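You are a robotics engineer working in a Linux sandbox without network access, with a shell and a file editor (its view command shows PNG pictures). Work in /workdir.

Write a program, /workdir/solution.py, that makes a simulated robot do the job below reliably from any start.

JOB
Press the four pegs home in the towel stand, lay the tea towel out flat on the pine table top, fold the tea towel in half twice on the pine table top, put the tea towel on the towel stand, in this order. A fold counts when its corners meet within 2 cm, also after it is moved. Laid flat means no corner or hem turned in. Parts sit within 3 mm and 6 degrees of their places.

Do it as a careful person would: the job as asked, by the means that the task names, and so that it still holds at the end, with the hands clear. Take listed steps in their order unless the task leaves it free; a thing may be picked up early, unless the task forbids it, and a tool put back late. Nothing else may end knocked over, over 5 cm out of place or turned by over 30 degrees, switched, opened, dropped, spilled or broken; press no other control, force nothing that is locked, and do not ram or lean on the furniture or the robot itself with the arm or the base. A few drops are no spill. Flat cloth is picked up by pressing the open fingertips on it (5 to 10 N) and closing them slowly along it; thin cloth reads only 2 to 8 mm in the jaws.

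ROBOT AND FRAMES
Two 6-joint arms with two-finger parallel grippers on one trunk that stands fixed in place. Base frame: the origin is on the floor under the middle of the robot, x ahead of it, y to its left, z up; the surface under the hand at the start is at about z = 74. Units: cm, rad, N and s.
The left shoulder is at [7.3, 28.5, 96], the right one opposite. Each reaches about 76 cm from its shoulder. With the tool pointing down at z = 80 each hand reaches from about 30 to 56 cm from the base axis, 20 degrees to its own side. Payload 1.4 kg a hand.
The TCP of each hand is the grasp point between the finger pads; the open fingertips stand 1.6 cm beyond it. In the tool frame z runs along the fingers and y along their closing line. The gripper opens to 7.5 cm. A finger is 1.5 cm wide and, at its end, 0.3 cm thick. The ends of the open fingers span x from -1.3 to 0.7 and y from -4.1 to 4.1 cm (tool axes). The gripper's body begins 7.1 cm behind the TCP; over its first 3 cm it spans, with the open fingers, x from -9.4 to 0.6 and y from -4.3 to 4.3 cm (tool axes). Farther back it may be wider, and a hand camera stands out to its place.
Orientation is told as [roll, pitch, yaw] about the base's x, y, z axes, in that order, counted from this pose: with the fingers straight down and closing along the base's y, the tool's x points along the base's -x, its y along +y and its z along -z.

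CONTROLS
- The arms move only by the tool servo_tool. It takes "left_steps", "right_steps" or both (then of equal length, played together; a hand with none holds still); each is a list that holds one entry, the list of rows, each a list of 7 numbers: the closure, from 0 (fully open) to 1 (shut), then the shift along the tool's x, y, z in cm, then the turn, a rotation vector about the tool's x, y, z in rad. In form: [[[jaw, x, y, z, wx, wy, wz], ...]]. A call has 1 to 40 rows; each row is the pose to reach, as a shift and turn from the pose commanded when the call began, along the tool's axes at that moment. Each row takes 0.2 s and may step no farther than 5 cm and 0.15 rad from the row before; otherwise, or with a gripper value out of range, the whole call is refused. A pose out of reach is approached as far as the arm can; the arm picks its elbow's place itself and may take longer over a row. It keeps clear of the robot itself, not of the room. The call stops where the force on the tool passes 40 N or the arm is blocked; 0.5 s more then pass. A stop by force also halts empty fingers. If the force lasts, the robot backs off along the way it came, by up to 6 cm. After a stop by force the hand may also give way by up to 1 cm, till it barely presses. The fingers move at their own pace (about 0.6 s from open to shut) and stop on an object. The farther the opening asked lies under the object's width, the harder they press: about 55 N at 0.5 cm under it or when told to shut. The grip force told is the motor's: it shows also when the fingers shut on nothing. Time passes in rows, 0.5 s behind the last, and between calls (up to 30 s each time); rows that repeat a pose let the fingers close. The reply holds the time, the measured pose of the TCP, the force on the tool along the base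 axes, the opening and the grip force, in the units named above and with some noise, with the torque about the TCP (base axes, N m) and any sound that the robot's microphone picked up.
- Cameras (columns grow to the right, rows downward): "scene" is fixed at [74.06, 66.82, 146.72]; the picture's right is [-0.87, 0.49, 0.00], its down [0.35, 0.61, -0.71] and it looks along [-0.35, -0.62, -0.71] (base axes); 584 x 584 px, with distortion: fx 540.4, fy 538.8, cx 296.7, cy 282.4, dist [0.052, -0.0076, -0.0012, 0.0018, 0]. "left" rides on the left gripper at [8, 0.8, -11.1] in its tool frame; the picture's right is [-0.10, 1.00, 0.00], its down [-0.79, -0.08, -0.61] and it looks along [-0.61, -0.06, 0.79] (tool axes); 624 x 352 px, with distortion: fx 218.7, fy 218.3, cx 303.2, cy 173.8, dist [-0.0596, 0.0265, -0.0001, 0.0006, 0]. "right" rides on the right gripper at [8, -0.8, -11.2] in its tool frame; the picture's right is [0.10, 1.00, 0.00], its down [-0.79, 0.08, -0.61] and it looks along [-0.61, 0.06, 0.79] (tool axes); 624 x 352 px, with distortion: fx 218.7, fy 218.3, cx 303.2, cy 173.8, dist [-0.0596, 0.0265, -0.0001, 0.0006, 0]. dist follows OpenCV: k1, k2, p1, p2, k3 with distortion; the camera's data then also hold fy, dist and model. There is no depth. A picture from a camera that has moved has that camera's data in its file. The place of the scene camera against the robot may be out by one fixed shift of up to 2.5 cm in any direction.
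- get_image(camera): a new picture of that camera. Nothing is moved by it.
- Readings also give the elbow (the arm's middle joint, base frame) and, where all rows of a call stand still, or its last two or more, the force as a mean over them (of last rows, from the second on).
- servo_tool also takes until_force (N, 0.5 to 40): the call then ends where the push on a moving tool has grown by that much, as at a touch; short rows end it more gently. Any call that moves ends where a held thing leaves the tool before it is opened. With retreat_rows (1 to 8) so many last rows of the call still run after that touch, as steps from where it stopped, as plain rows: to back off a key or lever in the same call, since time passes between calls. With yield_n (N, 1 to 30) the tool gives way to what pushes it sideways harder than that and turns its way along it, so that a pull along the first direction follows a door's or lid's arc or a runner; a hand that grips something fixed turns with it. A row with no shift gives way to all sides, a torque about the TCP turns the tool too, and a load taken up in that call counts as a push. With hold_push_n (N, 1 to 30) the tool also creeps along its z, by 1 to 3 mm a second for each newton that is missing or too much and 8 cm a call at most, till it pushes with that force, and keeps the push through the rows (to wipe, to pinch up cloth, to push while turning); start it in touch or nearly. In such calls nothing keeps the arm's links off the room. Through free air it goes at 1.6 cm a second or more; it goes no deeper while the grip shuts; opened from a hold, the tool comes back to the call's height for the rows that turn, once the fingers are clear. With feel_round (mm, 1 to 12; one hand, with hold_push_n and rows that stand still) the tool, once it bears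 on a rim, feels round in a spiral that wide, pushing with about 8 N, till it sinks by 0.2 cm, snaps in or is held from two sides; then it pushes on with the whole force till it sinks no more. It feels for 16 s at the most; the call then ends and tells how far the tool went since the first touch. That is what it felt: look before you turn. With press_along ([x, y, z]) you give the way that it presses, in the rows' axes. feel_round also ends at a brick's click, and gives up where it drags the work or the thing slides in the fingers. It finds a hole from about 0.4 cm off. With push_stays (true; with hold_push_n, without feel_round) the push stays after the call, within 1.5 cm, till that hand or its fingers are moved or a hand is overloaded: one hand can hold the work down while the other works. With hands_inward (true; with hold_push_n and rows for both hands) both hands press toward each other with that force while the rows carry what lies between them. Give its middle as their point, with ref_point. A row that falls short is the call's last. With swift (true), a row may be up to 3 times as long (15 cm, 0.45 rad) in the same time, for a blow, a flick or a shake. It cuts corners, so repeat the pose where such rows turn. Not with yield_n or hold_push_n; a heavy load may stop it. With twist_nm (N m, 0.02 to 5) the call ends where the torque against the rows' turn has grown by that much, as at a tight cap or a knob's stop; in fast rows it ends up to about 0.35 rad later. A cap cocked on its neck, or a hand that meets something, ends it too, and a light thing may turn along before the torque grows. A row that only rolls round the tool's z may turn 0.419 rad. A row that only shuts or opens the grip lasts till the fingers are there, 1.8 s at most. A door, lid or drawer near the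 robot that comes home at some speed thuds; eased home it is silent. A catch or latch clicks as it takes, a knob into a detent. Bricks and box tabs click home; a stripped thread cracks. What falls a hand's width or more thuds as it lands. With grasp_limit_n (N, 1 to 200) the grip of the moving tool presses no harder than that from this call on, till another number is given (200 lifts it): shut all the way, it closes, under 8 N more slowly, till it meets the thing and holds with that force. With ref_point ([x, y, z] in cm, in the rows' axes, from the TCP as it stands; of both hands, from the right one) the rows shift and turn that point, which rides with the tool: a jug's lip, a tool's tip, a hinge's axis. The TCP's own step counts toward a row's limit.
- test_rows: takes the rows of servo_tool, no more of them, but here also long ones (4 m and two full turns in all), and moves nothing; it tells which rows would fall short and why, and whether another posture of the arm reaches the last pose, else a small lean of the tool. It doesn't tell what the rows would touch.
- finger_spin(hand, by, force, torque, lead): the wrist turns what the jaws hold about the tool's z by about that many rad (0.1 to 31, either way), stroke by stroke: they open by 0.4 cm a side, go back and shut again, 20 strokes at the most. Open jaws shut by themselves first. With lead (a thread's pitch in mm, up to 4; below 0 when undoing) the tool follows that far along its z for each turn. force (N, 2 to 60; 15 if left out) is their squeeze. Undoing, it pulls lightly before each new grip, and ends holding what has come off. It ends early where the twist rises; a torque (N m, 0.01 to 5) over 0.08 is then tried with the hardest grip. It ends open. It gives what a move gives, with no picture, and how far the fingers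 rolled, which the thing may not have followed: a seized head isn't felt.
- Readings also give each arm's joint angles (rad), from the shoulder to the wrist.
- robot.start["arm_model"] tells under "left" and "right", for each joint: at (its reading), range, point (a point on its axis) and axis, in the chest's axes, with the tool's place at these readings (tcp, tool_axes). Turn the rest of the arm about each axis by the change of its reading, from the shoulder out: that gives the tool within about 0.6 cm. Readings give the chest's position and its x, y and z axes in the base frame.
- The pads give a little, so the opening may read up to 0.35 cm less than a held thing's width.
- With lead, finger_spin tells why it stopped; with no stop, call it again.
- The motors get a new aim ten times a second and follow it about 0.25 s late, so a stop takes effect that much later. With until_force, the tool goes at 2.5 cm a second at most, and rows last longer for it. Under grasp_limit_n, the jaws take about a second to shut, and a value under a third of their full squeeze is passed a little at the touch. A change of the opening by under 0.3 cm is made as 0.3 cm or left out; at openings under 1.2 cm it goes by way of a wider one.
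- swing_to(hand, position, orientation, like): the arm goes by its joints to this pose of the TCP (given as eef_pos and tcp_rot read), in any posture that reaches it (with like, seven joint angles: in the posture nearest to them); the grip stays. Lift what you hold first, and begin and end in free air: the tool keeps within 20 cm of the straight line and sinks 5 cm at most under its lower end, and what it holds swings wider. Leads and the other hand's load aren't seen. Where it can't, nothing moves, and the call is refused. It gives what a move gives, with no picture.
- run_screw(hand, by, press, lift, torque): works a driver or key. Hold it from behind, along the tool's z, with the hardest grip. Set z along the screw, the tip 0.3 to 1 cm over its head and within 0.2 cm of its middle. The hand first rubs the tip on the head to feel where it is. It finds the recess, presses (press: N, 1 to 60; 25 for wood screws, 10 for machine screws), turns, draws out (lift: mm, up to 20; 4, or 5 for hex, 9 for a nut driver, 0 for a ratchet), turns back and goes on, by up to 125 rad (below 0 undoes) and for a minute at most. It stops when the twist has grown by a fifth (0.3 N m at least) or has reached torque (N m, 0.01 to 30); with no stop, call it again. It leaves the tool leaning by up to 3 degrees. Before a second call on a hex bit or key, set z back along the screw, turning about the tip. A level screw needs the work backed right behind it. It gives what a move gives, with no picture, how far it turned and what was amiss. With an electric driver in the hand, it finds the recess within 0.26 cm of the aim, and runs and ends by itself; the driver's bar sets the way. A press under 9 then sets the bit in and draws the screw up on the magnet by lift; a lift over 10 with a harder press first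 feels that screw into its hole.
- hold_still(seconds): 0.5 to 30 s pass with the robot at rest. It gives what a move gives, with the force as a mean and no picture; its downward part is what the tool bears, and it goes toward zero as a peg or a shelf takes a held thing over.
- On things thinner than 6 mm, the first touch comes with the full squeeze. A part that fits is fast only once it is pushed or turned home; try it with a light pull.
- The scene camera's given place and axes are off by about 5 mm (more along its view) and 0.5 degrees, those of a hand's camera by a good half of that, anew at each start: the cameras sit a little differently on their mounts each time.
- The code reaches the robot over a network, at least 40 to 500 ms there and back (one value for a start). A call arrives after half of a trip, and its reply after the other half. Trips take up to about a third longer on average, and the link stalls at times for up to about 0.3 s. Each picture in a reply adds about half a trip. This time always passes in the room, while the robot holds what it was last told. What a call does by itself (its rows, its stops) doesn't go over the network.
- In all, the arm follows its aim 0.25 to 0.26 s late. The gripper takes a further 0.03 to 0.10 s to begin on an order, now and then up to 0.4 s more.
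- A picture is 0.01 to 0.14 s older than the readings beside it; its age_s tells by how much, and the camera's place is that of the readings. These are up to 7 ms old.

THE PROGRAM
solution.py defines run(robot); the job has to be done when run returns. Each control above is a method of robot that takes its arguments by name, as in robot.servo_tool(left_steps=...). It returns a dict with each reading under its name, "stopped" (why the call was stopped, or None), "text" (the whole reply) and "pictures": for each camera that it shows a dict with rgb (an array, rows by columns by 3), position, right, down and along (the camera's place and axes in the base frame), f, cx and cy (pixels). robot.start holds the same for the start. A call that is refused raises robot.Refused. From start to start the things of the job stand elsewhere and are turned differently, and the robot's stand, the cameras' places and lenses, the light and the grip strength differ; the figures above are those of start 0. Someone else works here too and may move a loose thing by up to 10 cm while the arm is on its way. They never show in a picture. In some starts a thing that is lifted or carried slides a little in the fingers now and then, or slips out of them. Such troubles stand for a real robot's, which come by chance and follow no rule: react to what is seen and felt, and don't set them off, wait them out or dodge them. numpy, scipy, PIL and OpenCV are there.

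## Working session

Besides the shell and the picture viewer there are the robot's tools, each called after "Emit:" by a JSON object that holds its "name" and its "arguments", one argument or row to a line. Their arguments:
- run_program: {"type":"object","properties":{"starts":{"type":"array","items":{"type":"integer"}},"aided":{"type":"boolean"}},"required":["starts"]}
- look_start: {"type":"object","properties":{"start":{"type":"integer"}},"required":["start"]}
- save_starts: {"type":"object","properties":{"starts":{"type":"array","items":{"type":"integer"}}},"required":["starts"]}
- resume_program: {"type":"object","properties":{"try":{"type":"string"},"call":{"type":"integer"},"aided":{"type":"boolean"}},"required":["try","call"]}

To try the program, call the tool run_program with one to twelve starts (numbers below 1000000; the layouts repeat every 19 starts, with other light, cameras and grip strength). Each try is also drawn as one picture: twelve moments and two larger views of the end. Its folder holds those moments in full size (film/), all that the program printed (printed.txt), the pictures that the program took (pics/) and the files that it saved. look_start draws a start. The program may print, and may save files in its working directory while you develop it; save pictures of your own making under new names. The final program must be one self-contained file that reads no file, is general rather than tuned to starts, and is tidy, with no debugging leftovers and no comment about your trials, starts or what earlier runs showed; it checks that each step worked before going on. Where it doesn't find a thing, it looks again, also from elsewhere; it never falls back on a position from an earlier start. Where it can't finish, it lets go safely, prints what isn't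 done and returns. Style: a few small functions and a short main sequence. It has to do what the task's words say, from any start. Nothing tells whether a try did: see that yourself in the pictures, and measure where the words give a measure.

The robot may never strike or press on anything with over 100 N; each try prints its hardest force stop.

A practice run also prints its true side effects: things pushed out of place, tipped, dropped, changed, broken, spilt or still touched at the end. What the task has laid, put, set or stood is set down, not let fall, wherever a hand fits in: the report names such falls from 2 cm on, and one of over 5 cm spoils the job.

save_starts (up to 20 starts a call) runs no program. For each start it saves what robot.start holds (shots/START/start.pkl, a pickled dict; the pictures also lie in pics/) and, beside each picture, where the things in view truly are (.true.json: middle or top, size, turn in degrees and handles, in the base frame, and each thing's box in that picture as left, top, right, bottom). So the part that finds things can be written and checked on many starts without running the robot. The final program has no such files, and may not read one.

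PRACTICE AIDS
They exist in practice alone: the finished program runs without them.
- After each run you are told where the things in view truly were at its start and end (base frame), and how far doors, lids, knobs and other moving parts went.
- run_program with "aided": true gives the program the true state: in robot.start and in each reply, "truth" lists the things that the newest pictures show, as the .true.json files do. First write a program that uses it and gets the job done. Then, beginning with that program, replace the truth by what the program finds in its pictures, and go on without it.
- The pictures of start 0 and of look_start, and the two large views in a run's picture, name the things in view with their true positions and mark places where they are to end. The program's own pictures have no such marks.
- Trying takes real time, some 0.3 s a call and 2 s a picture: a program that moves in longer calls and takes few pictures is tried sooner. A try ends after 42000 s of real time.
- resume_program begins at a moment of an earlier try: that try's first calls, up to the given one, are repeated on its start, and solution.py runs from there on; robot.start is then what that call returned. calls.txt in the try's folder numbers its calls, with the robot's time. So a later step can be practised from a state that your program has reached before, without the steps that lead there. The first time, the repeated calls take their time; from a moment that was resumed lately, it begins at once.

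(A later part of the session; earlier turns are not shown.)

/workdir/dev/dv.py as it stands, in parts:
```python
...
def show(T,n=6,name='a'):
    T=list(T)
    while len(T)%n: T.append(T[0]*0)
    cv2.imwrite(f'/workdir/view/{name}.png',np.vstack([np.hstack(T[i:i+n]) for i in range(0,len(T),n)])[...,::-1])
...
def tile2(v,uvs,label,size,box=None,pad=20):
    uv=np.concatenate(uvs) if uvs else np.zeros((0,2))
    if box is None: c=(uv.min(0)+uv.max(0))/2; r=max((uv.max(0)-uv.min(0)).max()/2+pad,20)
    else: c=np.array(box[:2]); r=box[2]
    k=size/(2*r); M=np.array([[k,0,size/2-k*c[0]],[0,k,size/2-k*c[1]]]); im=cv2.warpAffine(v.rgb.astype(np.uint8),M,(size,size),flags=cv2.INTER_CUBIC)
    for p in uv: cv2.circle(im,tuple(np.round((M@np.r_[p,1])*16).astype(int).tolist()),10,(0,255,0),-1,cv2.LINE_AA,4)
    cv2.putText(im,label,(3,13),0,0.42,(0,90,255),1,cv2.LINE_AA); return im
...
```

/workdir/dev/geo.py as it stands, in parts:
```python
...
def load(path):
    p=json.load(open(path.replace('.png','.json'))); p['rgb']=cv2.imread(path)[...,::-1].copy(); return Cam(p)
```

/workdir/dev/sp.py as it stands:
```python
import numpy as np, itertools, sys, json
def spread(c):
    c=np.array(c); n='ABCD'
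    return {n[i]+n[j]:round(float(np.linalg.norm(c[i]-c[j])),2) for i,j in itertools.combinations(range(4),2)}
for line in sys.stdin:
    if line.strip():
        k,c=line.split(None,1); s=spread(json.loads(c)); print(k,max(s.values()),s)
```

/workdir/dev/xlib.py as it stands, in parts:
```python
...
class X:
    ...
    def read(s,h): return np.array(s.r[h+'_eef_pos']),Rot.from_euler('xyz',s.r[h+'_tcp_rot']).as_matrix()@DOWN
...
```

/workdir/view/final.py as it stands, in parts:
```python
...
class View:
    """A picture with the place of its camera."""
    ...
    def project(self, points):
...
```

Emit:
{"name": "run_program", "arguments": {
  "starts": [271,272,273,274,275,276,277,278,279,280,281,282]
}}

```text
start 271: the program ran to its end; ended at 1038 s after 587 calls; force stops 0; side effects: none; picture: runs/132_start271/film.png
truly, at the start (base frame, cm): towel stand middle [49.5, 34.2, 74.8], turned -69.0 degrees; pine peg middle [38.3, -23.5, 77.4], turned -93.0 degrees; pine peg middle [38.0, -28.7, 77.4], turned -93.0 degrees; pine peg middle [37.7, -33.9, 77.4], turned -93.0 degrees; pine peg middle [37.4, -39.1, 77.4], turned -93.0 degrees; tea towel middle [58.4, -30.1, 75.2], its own corners [[44.1, -16.2, 74.1], [46.0, -40.5, 74.1], [71.2, -42.8, 74.1], [70.9, -19.5, 74.1]], 48% lying open; pine table top top [69.5, 40.0, 74.0], turned -90.0 degrees; towel stand top [49.5, 34.2, 75.7], turned -69.0 degrees; peg tray middle [37.8, -31.3, 74.6], turned -93.0 degrees
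truly, at the end (base frame, cm): towel stand middle [49.5, 34.2, 74.8], turned -69.0 degrees; pine peg middle [56.5, 49.9, 77.5], turned 4.0 degrees; pine peg middle [33.7, 41.3, 77.5], turned 8.0 degrees; pine peg middle [65.2, 27.1, 77.5], turned -6.0 degrees; pine peg middle [42.4, 18.5, 77.5], turned -9.0 degrees; tea towel middle [50.2, 35.0, 76.4], its own corners [[40.5, 26.9, 76.1], [40.5, 27.2, 75.8], [40.5, 27.8, 76.0], [40.6, 28.0, 76.1]], 26% lying open; pine table top top [69.5, 40.0, 74.0], turned -90.0 degrees; towel stand top [49.5, 34.2, 75.7], turned -69.0 degrees; peg tray middle [37.8, -31.3, 74.6], turned -93.0 degrees

start 272: the program ran to its end; ended at 834 s after 528 calls; force stops 0; side effects: none; picture: runs/132_start272/film.png
truly, at the start (base frame, cm): towel stand middle [50.0, 33.9, 74.8], turned -97.0 degrees; pine peg middle [35.8, -19.5, 77.4], turned -89.0 degrees; pine peg middle [35.9, -24.7, 77.4], turned -89.0 degrees; pine peg middle [36.0, -29.9, 77.4], turned -89.0 degrees; pine peg middle [36.0, -35.1, 77.4], turned -89.0 degrees; tea towel middle [58.4, -30.1, 75.2], its own corners [[44.1, -16.2, 74.1], [46.0, -40.5, 74.1], [71.2, -42.8, 74.1], [70.9, -19.5, 74.1]], 48% lying open; pine table top top [69.5, 40.0, 74.0], turned -90.0 degrees; towel stand top [50.0, 33.9, 75.7], turned -97.0 degrees; peg tray middle [35.9, -27.3, 74.6], turned -89.0 degrees
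truly, at the end (base frame, cm): towel stand middle [49.8, 33.8, 74.8], turned -97.0 degrees; pine peg middle [60.5, 20.2, 77.5], turned -34.0 degrees; pine peg middle [63.4, 44.5, 77.5], turned -5.0 degrees; pine peg middle [39.2, 47.4, 77.5], turned 22.0 degrees; pine peg middle [36.3, 23.1, 77.5], turned -6.0 degrees; tea towel middle [49.7, 34.4, 76.3], its own corners [[38.7, 29.4, 76.4], [38.3, 29.4, 75.9], [38.0, 30.0, 76.0], [38.7, 29.7, 76.3]], 27% lying open; pine table top top [69.5, 40.0, 74.0], turned -90.0 degrees; towel stand top [49.8, 33.8, 75.7], turned -97.0 degrees; peg tray middle [35.9, -27.3, 74.6], turned -89.0 degrees

start 273: the program ran to its end; ended at 792 s after 559 calls; force stops 1, the hardest at 40 N; side effects: none; picture: runs/132_start273/film.png
truly, at the start (base frame, cm): towel stand middle [48.9, 41.0, 74.8], turned -74.0 degrees; pine peg middle [37.4, -23.5, 77.4], turned -94.0 degrees; pine peg middle [37.1, -28.7, 77.4], turned -94.0 degrees; pine peg middle [36.8, -33.9, 77.4], turned -94.0 degrees; pine peg middle [36.5, -39.1, 77.4], turned -94.0 degrees; tea towel middle [58.4, -30.1, 75.2], its own corners [[44.1, -16.2, 74.1], [46.0, -40.5, 74.1], [71.2, -42.8, 74.1], [70.9, -19.5, 74.1]], 48% lying open; pine table top top [69.5, 40.0, 74.0], turned -90.0 degrees; towel stand top [48.9, 41.0, 75.7], turned -74.0 degrees; peg tray middle [37.0, -31.3, 74.6], turned -94.0 degrees
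truly, at the end (base frame, cm): towel stand middle [48.9, 41.0, 74.8], turned -74.0 degrees; pine peg middle [33.8, 49.3, 77.5], turned 13.0 degrees; pine peg middle [57.3, 56.1, 77.5], turned 13.0 degrees; pine peg middle [64.1, 32.7, 77.5], turned -1.0 degrees; pine peg middle [40.6, 25.9, 77.5], turned 1.0 degrees; tea towel middle [50.0, 41.9, 76.3], its own corners [[38.9, 36.3, 75.8], [40.3, 36.0, 75.8], [39.4, 35.9, 75.9], [41.0, 35.0, 76.5]], 27% lying open; pine table top top [69.5, 40.0, 74.0], turned -90.0 degrees; towel stand top [48.9, 41.0, 75.7], turned -74.0 degrees; peg tray middle [37.0, -31.3, 74.6], turned -94.0 degrees

start 274: the program ran to its end; ended at 849 s after 569 calls; force stops 0; side effects: none; picture: runs/132_start274/film.png
truly, at the start (base frame, cm): towel stand middle [50.2, 30.3, 74.8], turned -72.0 degrees; pine peg middle [37.4, -20.1, 77.4], turned -91.0 degrees; pine peg middle [37.3, -25.3, 77.4], turned -91.0 degrees; pine peg middle [37.3, -30.5, 77.4], turned -91.0 degrees; pine peg middle [37.2, -35.7, 77.4], turned -91.0 degrees; tea towel middle [58.4, -30.1, 75.2], its own corners [[44.1, -16.2, 74.1], [46.0, -40.5, 74.1], [71.2, -42.8, 74.1], [70.9, -19.5, 74.1]], 48% lying open; pine table top top [69.5, 40.0, 74.0], turned -90.0 degrees; towel stand top [50.2, 30.3, 75.7], turned -72.0 degrees; peg tray middle [37.3, -27.9, 74.6], turned -91.0 degrees
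truly, at the end (base frame, cm): towel stand middle [50.2, 30.2, 74.8], turned -72.0 degrees; pine peg middle [34.8, 38.0, 77.5], turned -6.0 degrees; pine peg middle [58.0, 45.5, 77.5], turned -4.0 degrees; pine peg middle [65.5, 22.3, 77.5], turned -15.0 degrees; pine peg middle [42.5, 14.6, 77.6], turned -19.0 degrees; tea towel middle [50.9, 31.6, 76.3], its own corners [[41.0, 24.0, 76.2], [41.0, 24.0, 75.8], [41.0, 24.5, 75.9], [40.8, 24.8, 76.1]], 27% lying open; pine table top top [69.5, 40.0, 74.0], turned -90.0 degrees; towel stand top [50.2, 30.2, 75.7], turned -72.0 degrees; peg tray middle [37.3, -27.9, 74.6], turned -91.0 degrees

start 275: the program ran to its end; ended at 830 s after 567 calls; force stops 0; side effects: none; picture: runs/132_start275/film.png
truly, at the start (base frame, cm): towel stand middle [50.0, 35.6, 74.8], turned -95.0 degrees; pine peg middle [37.8, -24.1, 77.4], turned -89.0 degrees; pine peg middle [37.9, -29.3, 77.4], turned -89.0 degrees; pine peg middle [38.0, -34.5, 77.4], turned -89.0 degrees; pine peg middle [38.1, -39.7, 77.4], turned -89.0 degrees; tea towel middle [58.4, -30.1, 75.2], its own corners [[44.1, -16.2, 74.1], [46.0, -40.5, 74.1], [71.2, -42.8, 74.1], [70.9, -19.5, 74.1]], 48% lying open; pine table top top [69.5, 40.0, 74.0], turned -90.0 degrees; towel stand top [50.0, 35.6, 75.7], turned -95.0 degrees; peg tray middle [37.9, -31.9, 74.6], turned -89.0 degrees
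truly, at the end (base frame, cm): towel stand middle [49.9, 35.5, 74.8], turned -95.0 degrees; pine peg middle [38.8, 48.7, 77.6], turned 8.0 degrees; pine peg middle [63.1, 46.6, 77.5], turned 5.0 degrees; pine peg middle [61.0, 22.3, 77.5], turned 3.0 degrees; pine peg middle [36.7, 24.4, 77.5], turned 2.0 degrees; tea towel middle [52.2, 34.5, 76.3], its own corners [[39.9, 33.0, 76.3], [40.3, 31.8, 75.8], [40.1, 32.0, 76.0], [40.0, 33.0, 76.1]], 27% lying open; pine table top top [69.5, 40.0, 74.0], turned -90.0 degrees; towel stand top [49.9, 35.5, 75.7], turned -95.0 degrees; peg tray middle [37.9, -31.9, 74.6], turned -89.0 degrees

start 276: the program ran to its end; ended at 893 s after 527 calls; force stops 0; side effects: none; picture: runs/132_start276/film.png
truly, at the start (base frame, cm): towel stand middle [51.4, 29.5, 74.8], turned -75.0 degrees; pine peg middle [36.8, -19.6, 77.4], turned -87.0 degrees; pine peg middle [37.1, -24.8, 77.4], turned -87.0 degrees; pine peg middle [37.3, -30.0, 77.4], turned -87.0 degrees; pine peg middle [37.6, -35.2, 77.4], turned -87.0 degrees; tea towel middle [58.4, -30.1, 75.2], its own corners [[44.1, -16.2, 74.1], [46.0, -40.5, 74.1], [71.2, -42.8, 74.1], [70.9, -19.5, 74.1]], 48% lying open; pine table top top [69.5, 40.0, 74.0], turned -90.0 degrees; towel stand top [51.4, 29.5, 75.7], turned -75.0 degrees; peg tray middle [37.2, -27.4, 74.6], turned -87.0 degrees
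truly, at the end (base frame, cm): towel stand middle [51.1, 29.4, 74.8], turned -74.0 degrees; pine peg middle [66.1, 20.9, 77.5], turned -28.0 degrees; pine peg middle [59.5, 44.4, 77.5], turned -4.0 degrees; pine peg middle [36.0, 37.8, 77.5], turned 12.0 degrees; pine peg middle [42.8, 14.1, 77.6], turned -12.0 degrees; tea towel middle [52.0, 29.7, 76.2], its own corners [[41.5, 23.0, 76.2], [42.1, 23.1, 75.8], [41.5, 23.3, 75.9], [41.3, 23.3, 76.2]], 27% lying open; pine table top top [69.5, 40.0, 74.0], turned -90.0 degrees; towel stand top [51.1, 29.4, 75.7], turned -74.0 degrees; peg tray middle [37.2, -27.4, 74.6], turned -87.0 degrees

start 277: the program ran to its end; ended at 866 s after 549 calls; force stops 0; side effects: none; picture: runs/132_start277/film.png
truly, at the start (base frame, cm): towel stand middle [51.5, 37.4, 74.8], turned -100.0 degrees; pine peg middle [36.8, -21.0, 77.4], turned -94.0 degrees; pine peg middle [36.4, -26.2, 77.4], turned -94.0 degrees; pine peg middle [36.1, -31.4, 77.4], turned -94.0 degrees; pine peg middle [35.8, -36.5, 77.4], turned -94.0 degrees; tea towel middle [58.4, -30.1, 75.2], its own corners [[44.1, -16.2, 74.1], [46.0, -40.5, 74.1], [71.2, -42.8, 74.1], [70.9, -19.5, 74.1]], 48% lying open; pine table top top [69.5, 40.0, 74.0], turned -90.0 degrees; towel stand top [51.5, 37.4, 75.7], turned -100.0 degrees; peg tray middle [36.3, -28.8, 74.6], turned -94.0 degrees
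truly, at the end (base frame, cm): towel stand middle [51.4, 37.3, 74.8], turned -101.0 degrees; pine peg middle [65.7, 47.1, 77.5], turned -7.0 degrees; pine peg middle [41.7, 51.6, 77.5], turned 15.0 degrees; pine peg middle [61.2, 23.1, 77.5], turned -18.0 degrees; pine peg middle [37.1, 27.6, 77.5], turned 8.0 degrees; tea towel middle [52.3, 37.5, 76.2], its own corners [[40.6, 32.5, 76.2], [41.1, 32.3, 75.8], [41.2, 33.1, 76.0], [40.7, 33.1, 76.2]], 27% lying open; pine table top top [69.5, 40.0, 74.0], turned -90.0 degrees; towel stand top [51.4, 37.3, 75.7], turned -101.0 degrees; peg tray middle [36.3, -28.8, 74.6], turned -94.0 degrees

start 278: the program ran to its end; ended at 864 s after 584 calls; force stops 0; side effects: none; picture: runs/132_start278/film.png
truly, at the start (base frame, cm): towel stand middle [51.6, 34.6, 74.8], turned -71.0 degrees; pine peg middle [36.3, -24.1, 77.4], turned -87.0 degrees; pine peg middle [36.5, -29.3, 77.4], turned -87.0 degrees; pine peg middle [36.7, -34.5, 77.4], turned -87.0 degrees; pine peg middle [37.0, -39.7, 77.4], turned -87.0 degrees; tea towel middle [58.4, -30.1, 75.2], its own corners [[44.1, -16.2, 74.1], [46.0, -40.5, 74.1], [71.2, -42.8, 74.1], [70.9, -19.5, 74.1]], 48% lying open; pine table top top [69.5, 40.0, 74.0], turned -90.0 degrees; towel stand top [51.6, 34.6, 75.7], turned -71.0 degrees; peg tray middle [36.6, -31.9, 74.6], turned -87.0 degrees
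truly, at the end (base frame, cm): towel stand middle [51.6, 34.6, 74.8], turned -71.0 degrees; pine peg middle [36.1, 42.2, 77.5], turned 7.0 degrees; pine peg middle [59.2, 50.1, 77.5], turned 14.0 degrees; pine peg middle [67.1, 27.0, 77.5], turned 3.0 degrees; pine peg middle [44.0, 19.1, 77.5], turned -4.0 degrees; tea towel middle [53.0, 35.1, 76.2], its own corners [[42.5, 28.3, 76.4], [41.9, 29.6, 75.8], [42.4, 29.0, 75.9], [42.3, 29.4, 76.2]], 27% lying open; pine table top top [69.5, 40.0, 74.0], turned -90.0 degrees; towel stand top [51.6, 34.6, 75.7], turned -71.0 degrees; peg tray middle [36.6, -31.9, 74.6], turned -87.0 degrees

start 279: the program ran to its end; ended at 883 s after 544 calls; force stops 0; side effects: none; picture: runs/132_start279/film.png
truly, at the start (base frame, cm): towel stand middle [51.1, 26.8, 74.8], turned -111.0 degrees; pine peg middle [37.1, -19.8, 77.4], turned -92.0 degrees; pine peg middle [36.9, -25.0, 77.4], turned -92.0 degrees; pine peg middle [36.7, -30.2, 77.4], turned -92.0 degrees; pine peg middle [36.5, -35.4, 77.4], turned -92.0 degrees; tea towel middle [58.4, -30.1, 75.2], its own corners [[44.1, -16.2, 74.1], [46.0, -40.5, 74.1], [71.2, -42.8, 74.1], [70.9, -19.5, 74.1]], 48% lying open; pine table top top [69.5, 40.0, 74.0], turned -90.0 degrees; towel stand top [51.1, 26.8, 75.7], turned -111.0 degrees; peg tray middle [36.8, -27.6, 74.6], turned -92.0 degrees
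truly, at the end (base frame, cm): towel stand middle [50.6, 26.7, 74.8], turned -111.0 degrees; pine peg middle [34.9, 19.8, 77.5], turned -47.0 degrees; pine peg middle [43.6, 42.6, 77.5], turned 2.0 degrees; pine peg middle [66.4, 33.7, 77.5], turned -7.0 degrees; pine peg middle [57.6, 11.0, 77.5], turned -18.0 degrees; tea towel middle [52.4, 26.7, 76.4], its own corners [[39.6, 26.6, 76.3], [40.8, 25.3, 75.8], [40.5, 25.7, 75.9], [40.0, 27.4, 76.2]], 27% lying open; pine table top top [69.5, 40.0, 74.0], turned -90.0 degrees; towel stand top [50.6, 26.7, 75.7], turned -111.0 degrees; peg tray middle [36.8, -27.6, 74.6], turned -92.0 degrees

start 280: the program ran to its end; ended at 763 s after 526 calls; force stops 0; side effects: none; picture: runs/132_start280/film.png
truly, at the start (base frame, cm): towel stand middle [52.2, 27.8, 74.8], turned -106.0 degrees; pine peg middle [36.8, -23.6, 77.4], turned -91.0 degrees; pine peg middle [36.7, -28.8, 77.4], turned -91.0 degrees; pine peg middle [36.6, -34.0, 77.4], turned -91.0 degrees; pine peg middle [36.5, -39.2, 77.4], turned -91.0 degrees; tea towel middle [58.4, -30.1, 75.2], its own corners [[44.1, -16.2, 74.1], [46.0, -40.5, 74.1], [71.2, -42.8, 74.1], [70.9, -19.5, 74.1]], 48% lying open; pine table top top [69.5, 40.0, 74.0], turned -90.0 degrees; towel stand top [52.2, 27.8, 75.7], turned -106.0 degrees; peg tray middle [36.6, -31.4, 74.6], turned -91.0 degrees
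truly, at the end (base frame, cm): towel stand middle [52.1, 27.8, 74.8], turned -106.0 degrees; pine peg middle [67.2, 36.2, 77.5], turned -14.0 degrees; pine peg middle [43.7, 42.9, 77.5], turned 3.0 degrees; pine peg middle [60.5, 12.7, 77.5], turned -13.0 degrees; pine peg middle [37.0, 19.4, 77.5], turned -10.0 degrees; tea towel middle [52.9, 28.3, 76.3], its own corners [[40.7, 26.1, 76.3], [40.5, 26.0, 75.8], [40.7, 26.7, 76.0], [41.1, 26.6, 76.1]], 27% lying open; pine table top top [69.5, 40.0, 74.0], turned -90.0 degrees; towel stand top [52.1, 27.8, 75.7], turned -106.0 degrees; peg tray middle [36.6, -31.4, 74.6], turned -91.0 degrees

start 281: the program ran to its end; ended at 1283 s after 722 calls; force stops 0; side effects: none; picture: runs/132_start281/film.png
truly, at the start (base frame, cm): towel stand middle [51.7, 41.1, 74.8], turned -104.0 degrees; pine peg middle [36.8, -19.1, 77.4], turned -89.0 degrees; pine peg middle [36.9, -24.3, 77.4], turned -89.0 degrees; pine peg middle [36.9, -29.5, 77.4], turned -89.0 degrees; pine peg middle [37.0, -34.7, 77.4], turned -89.0 degrees; tea towel middle [58.4, -30.1, 75.2], its own corners [[44.1, -16.2, 74.1], [46.0, -40.5, 74.1], [71.2, -42.8, 74.1], [70.9, -19.5, 74.1]], 48% lying open; pine table top top [69.5, 40.0, 74.0], turned -90.0 degrees; towel stand top [51.7, 41.1, 75.7], turned -104.0 degrees; peg tray middle [36.9, -26.9, 74.6], turned -89.0 degrees
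truly, at the end (base frame, cm): towel stand middle [51.7, 41.1, 74.8], turned -104.0 degrees; pine peg middle [60.6, 26.3, 77.5], turned -24.0 degrees; pine peg middle [42.9, 55.9, 77.5], turned 21.0 degrees; pine peg middle [66.6, 50.0, 77.5], turned 9.0 degrees; pine peg middle [36.9, 32.3, 77.5], turned 10.0 degrees; tea towel middle [38.1, -0.4, 74.7], its own corners [[28.0, -7.5, 74.0], [30.2, -8.1, 74.1], [29.1, -8.1, 74.1], [28.9, -7.9, 74.1]], 26% lying open; pine table top top [69.5, 40.0, 74.0], turned -90.0 degrees; towel stand top [51.7, 41.1, 75.7], turned -104.0 degrees; peg tray middle [36.9, -26.9, 74.6], turned -89.0 degrees
Stopped because the towel's layers could not all be gripped. Not done: put it on the stand.

start 282: the program ran to its end; ended at 821 s after 549 calls; force stops 0; side effects: none; picture: runs/132_start282/film.png
truly, at the start (base frame, cm): towel stand middle [49.5, 39.2, 74.8], turned -81.0 degrees; pine peg middle [36.6, -23.7, 77.4], turned -91.0 degrees; pine peg middle [36.5, -28.9, 77.4], turned -91.0 degrees; pine peg middle [36.4, -34.1, 77.4], turned -91.0 degrees; pine peg middle [36.3, -39.3, 77.4], turned -91.0 degrees; tea towel middle [58.4, -30.1, 75.2], its own corners [[44.1, -16.2, 74.1], [46.0, -40.5, 74.1], [71.2, -42.8, 74.1], [70.9, -19.5, 74.1]], 48% lying open; pine table top top [69.5, 40.0, 74.0], turned -90.0 degrees; towel stand top [49.5, 39.2, 75.7], turned -81.0 degrees; peg tray middle [36.4, -31.5, 74.6], turned -91.0 degrees
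truly, at the end (base frame, cm): towel stand middle [49.5, 39.1, 74.8], turned -81.0 degrees; pine peg middle [59.7, 53.0, 77.5], turned 4.0 degrees; pine peg middle [35.5, 49.3, 77.5], turned 23.0 degrees; pine peg middle [63.4, 28.9, 77.5], turned 1.0 degrees; pine peg middle [39.3, 25.2, 77.5], turned 2.0 degrees; tea towel middle [50.1, 39.8, 76.1], its own corners [[39.3, 33.8, 76.2], [39.2, 33.3, 75.8], [39.1, 33.8, 76.0], [39.6, 34.7, 76.1]], 27% lying open; pine table top top [69.5, 40.0, 74.0], turned -90.0 degrees; towel stand top [49.5, 39.1, 75.7], turned -81.0 degrees; peg tray middle [36.4, -31.5, 74.6], turned -91.0 degrees
```

```bash
cd /workdir; python3 dev/sp.py <<'E' | cut -c1-110
271 [[40.5, 26.9, 76.1], [40.5, 27.2, 75.8], [40.5, 27.8, 76.0], [40.6, 28.0, 76.1]]
272 [[38.7, 29.4, 76.4], [38.3, 29.4, 75.9], [38.0, 30.0, 76.0], [38.7, 29.7, 76.3]]
273 [[38.9, 36.3, 75.8], [40.3, 36.0, 75.8], [39.4, 35.9, 75.9], [41.0, 35.0, 76.5]]
274 [[41.0, 24.0, 76.2], [41.0, 24.0, 75.8], [41.0, 24.5, 75.9], [40.8, 24.8, 76.1]]
275 [[39.9, 33.0, 76.3], [40.3, 31.8, 75.8], [40.1, 32.0, 76.0], [40.0, 33.0, 76.1]]
276 [[41.5, 23.0, 76.2], [42.1, 23.1, 75.8], [41.5, 23.3, 75.9], [41.3, 23.3, 76.2]]
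277 [[40.6, 32.5, 76.2], [41.1, 32.3, 75.8], [41.2, 33.1, 76.0], [40.7, 33.1, 76.2]]
278 [[42.5, 28.3, 76.4], [41.9, 29.6, 75.8], [42.4, 29.0, 75.9], [42.3, 29.4, 76.2]]
279 [[39.6, 26.6, 76.3], [40.8, 25.3, 75.8], [40.5, 25.7, 75.9], [40.0, 27.4, 76.2]]
280 [[40.7, 26.1, 76.3], [40.5, 26.0, 75.8], [40.7, 26.7, 76.0], [41.1, 26.6, 76.1]]
281 [[28.0, -7.5, 74.0], [30.2, -8.1, 74.1], [29.1, -8.1, 74.1], [28.9, -7.9, 74.1]]
282 [[39.3, 33.8, 76.2], [39.2, 33.3, 75.8], [39.1, 33.8, 76.0], [39.6, 34.7, 76.1]]
E
cat > dev/sg.py <<'E'
exec(open('/workdir/dev/dv.py').read())
T=[]
for r in sys.argv[2:]:
  d='/workdir/runs/'+r; F=sorted(glob.glob(d+'/pics/*.png')); S=[i for i,f in enumerate(F) if 'scene' in f]
  k=-3 if 'could not all' in open(d+'/printed.txt').read() else -5
  for f in [f for f in F[S[k]+1:] if 'scene' not in f][:int(sys.argv[1])]:
    p=json.load(open(f[:-3]+'json')); p['rgb']=cv2.imread(f)[...,::-1]; v=View(p); c=np.array([30.5,-6.5,74.4])
    uv=v.project(c); rr=abs(v.focal[0]*6/((c-v.eye)@v.axes[2]))
    if 0<uv[0]<624 and -30<uv[1]<380: T.append(tile2(v,[],r[-3:]+' '+f.split('/')[-1][:5],140,(*uv,rr)))
show(T[:24],8)
E
python3 dev/sg.py 30 132_start281
```

```text
271 1.1 {'AB': 0.42, 'AC': 0.91, 'AD': 1.1, 'BC': 0.63, 'BD': 0.86, 'CD': 0.24}
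272 1.0 {'AB': 0.64, 'AC': 1.0, 'AD': 0.32, 'BC': 0.68, 'BD': 0.64, 'CD': 0.82}
273 2.57 {'AB': 1.43, 'AC': 0.65, 'AD': 2.57, 'BC': 0.91, 'BD': 1.41, 'CD': 1.93}
274 0.88 {'AB': 0.4, 'AC': 0.58, 'AD': 0.83, 'BC': 0.51, 'BD': 0.88, 'CD': 0.41}
275 1.36 {'AB': 1.36, 'AC': 1.06, 'AD': 0.22, 'BC': 0.35, 'BD': 1.27, 'CD': 1.01}
276 0.92 {'AB': 0.73, 'AC': 0.42, 'AD': 0.36, 'BC': 0.64, 'BD': 0.92, 'CD': 0.36}
277 0.98 {'AB': 0.67, 'AC': 0.87, 'AD': 0.61, 'BC': 0.83, 'BD': 0.98, 'CD': 0.54}
278 1.55 {'AB': 1.55, 'AC': 0.87, 'AD': 1.14, 'BC': 0.79, 'BD': 0.6, 'CD': 0.51}
279 2.28 {'AB': 1.84, 'AC': 1.33, 'AD': 0.9, 'BC': 0.51, 'BD': 2.28, 'CD': 1.8}
280 0.9 {'AB': 0.55, 'AC': 0.67, 'AD': 0.67, 'BC': 0.75, 'BD': 0.9, 'CD': 0.42}
281 2.28 {'AB': 2.28, 'AC': 1.26, 'AD': 0.99, 'BC': 1.1, 'BD': 1.32, 'CD': 0.28}
282 1.49 {'AB': 0.65, 'AC': 0.28, 'AD': 0.95, 'BC': 0.55, 'BD': 1.49, 'CD': 1.03}
```

View /workdir/view/a.png

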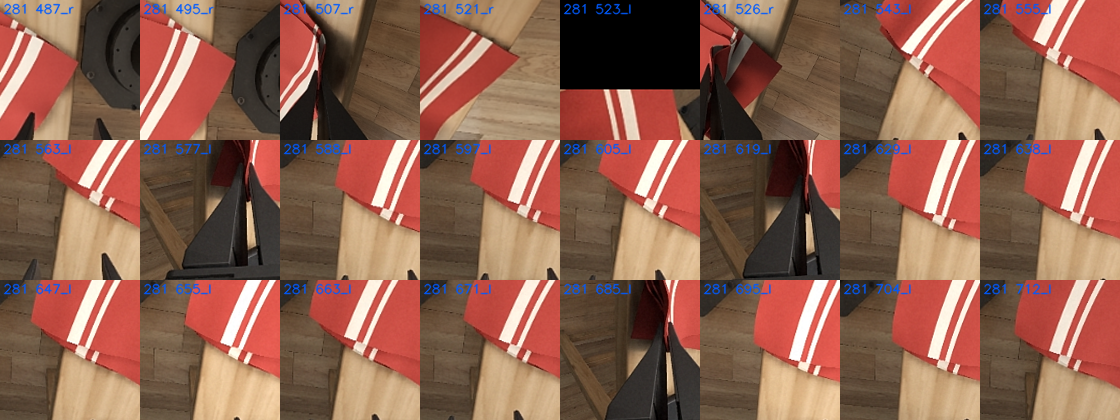

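```bash
cd /workdir; wc -l src/*.py; ls runs | tail -5
```

```text
   93 src/p1_base.py
  102 src/p2_view.py
  150 src/p3_find.py
   95 src/p4_cloth.py
  214 src/p5_arm.py
   91 src/p6_cell.py
  237 src/p7_pegs.py
  532 src/p8_towel.py
   51 src/p9_main.py
 1565 total
132_start278
132_start279
132_start280
132_start281
132_start282
```

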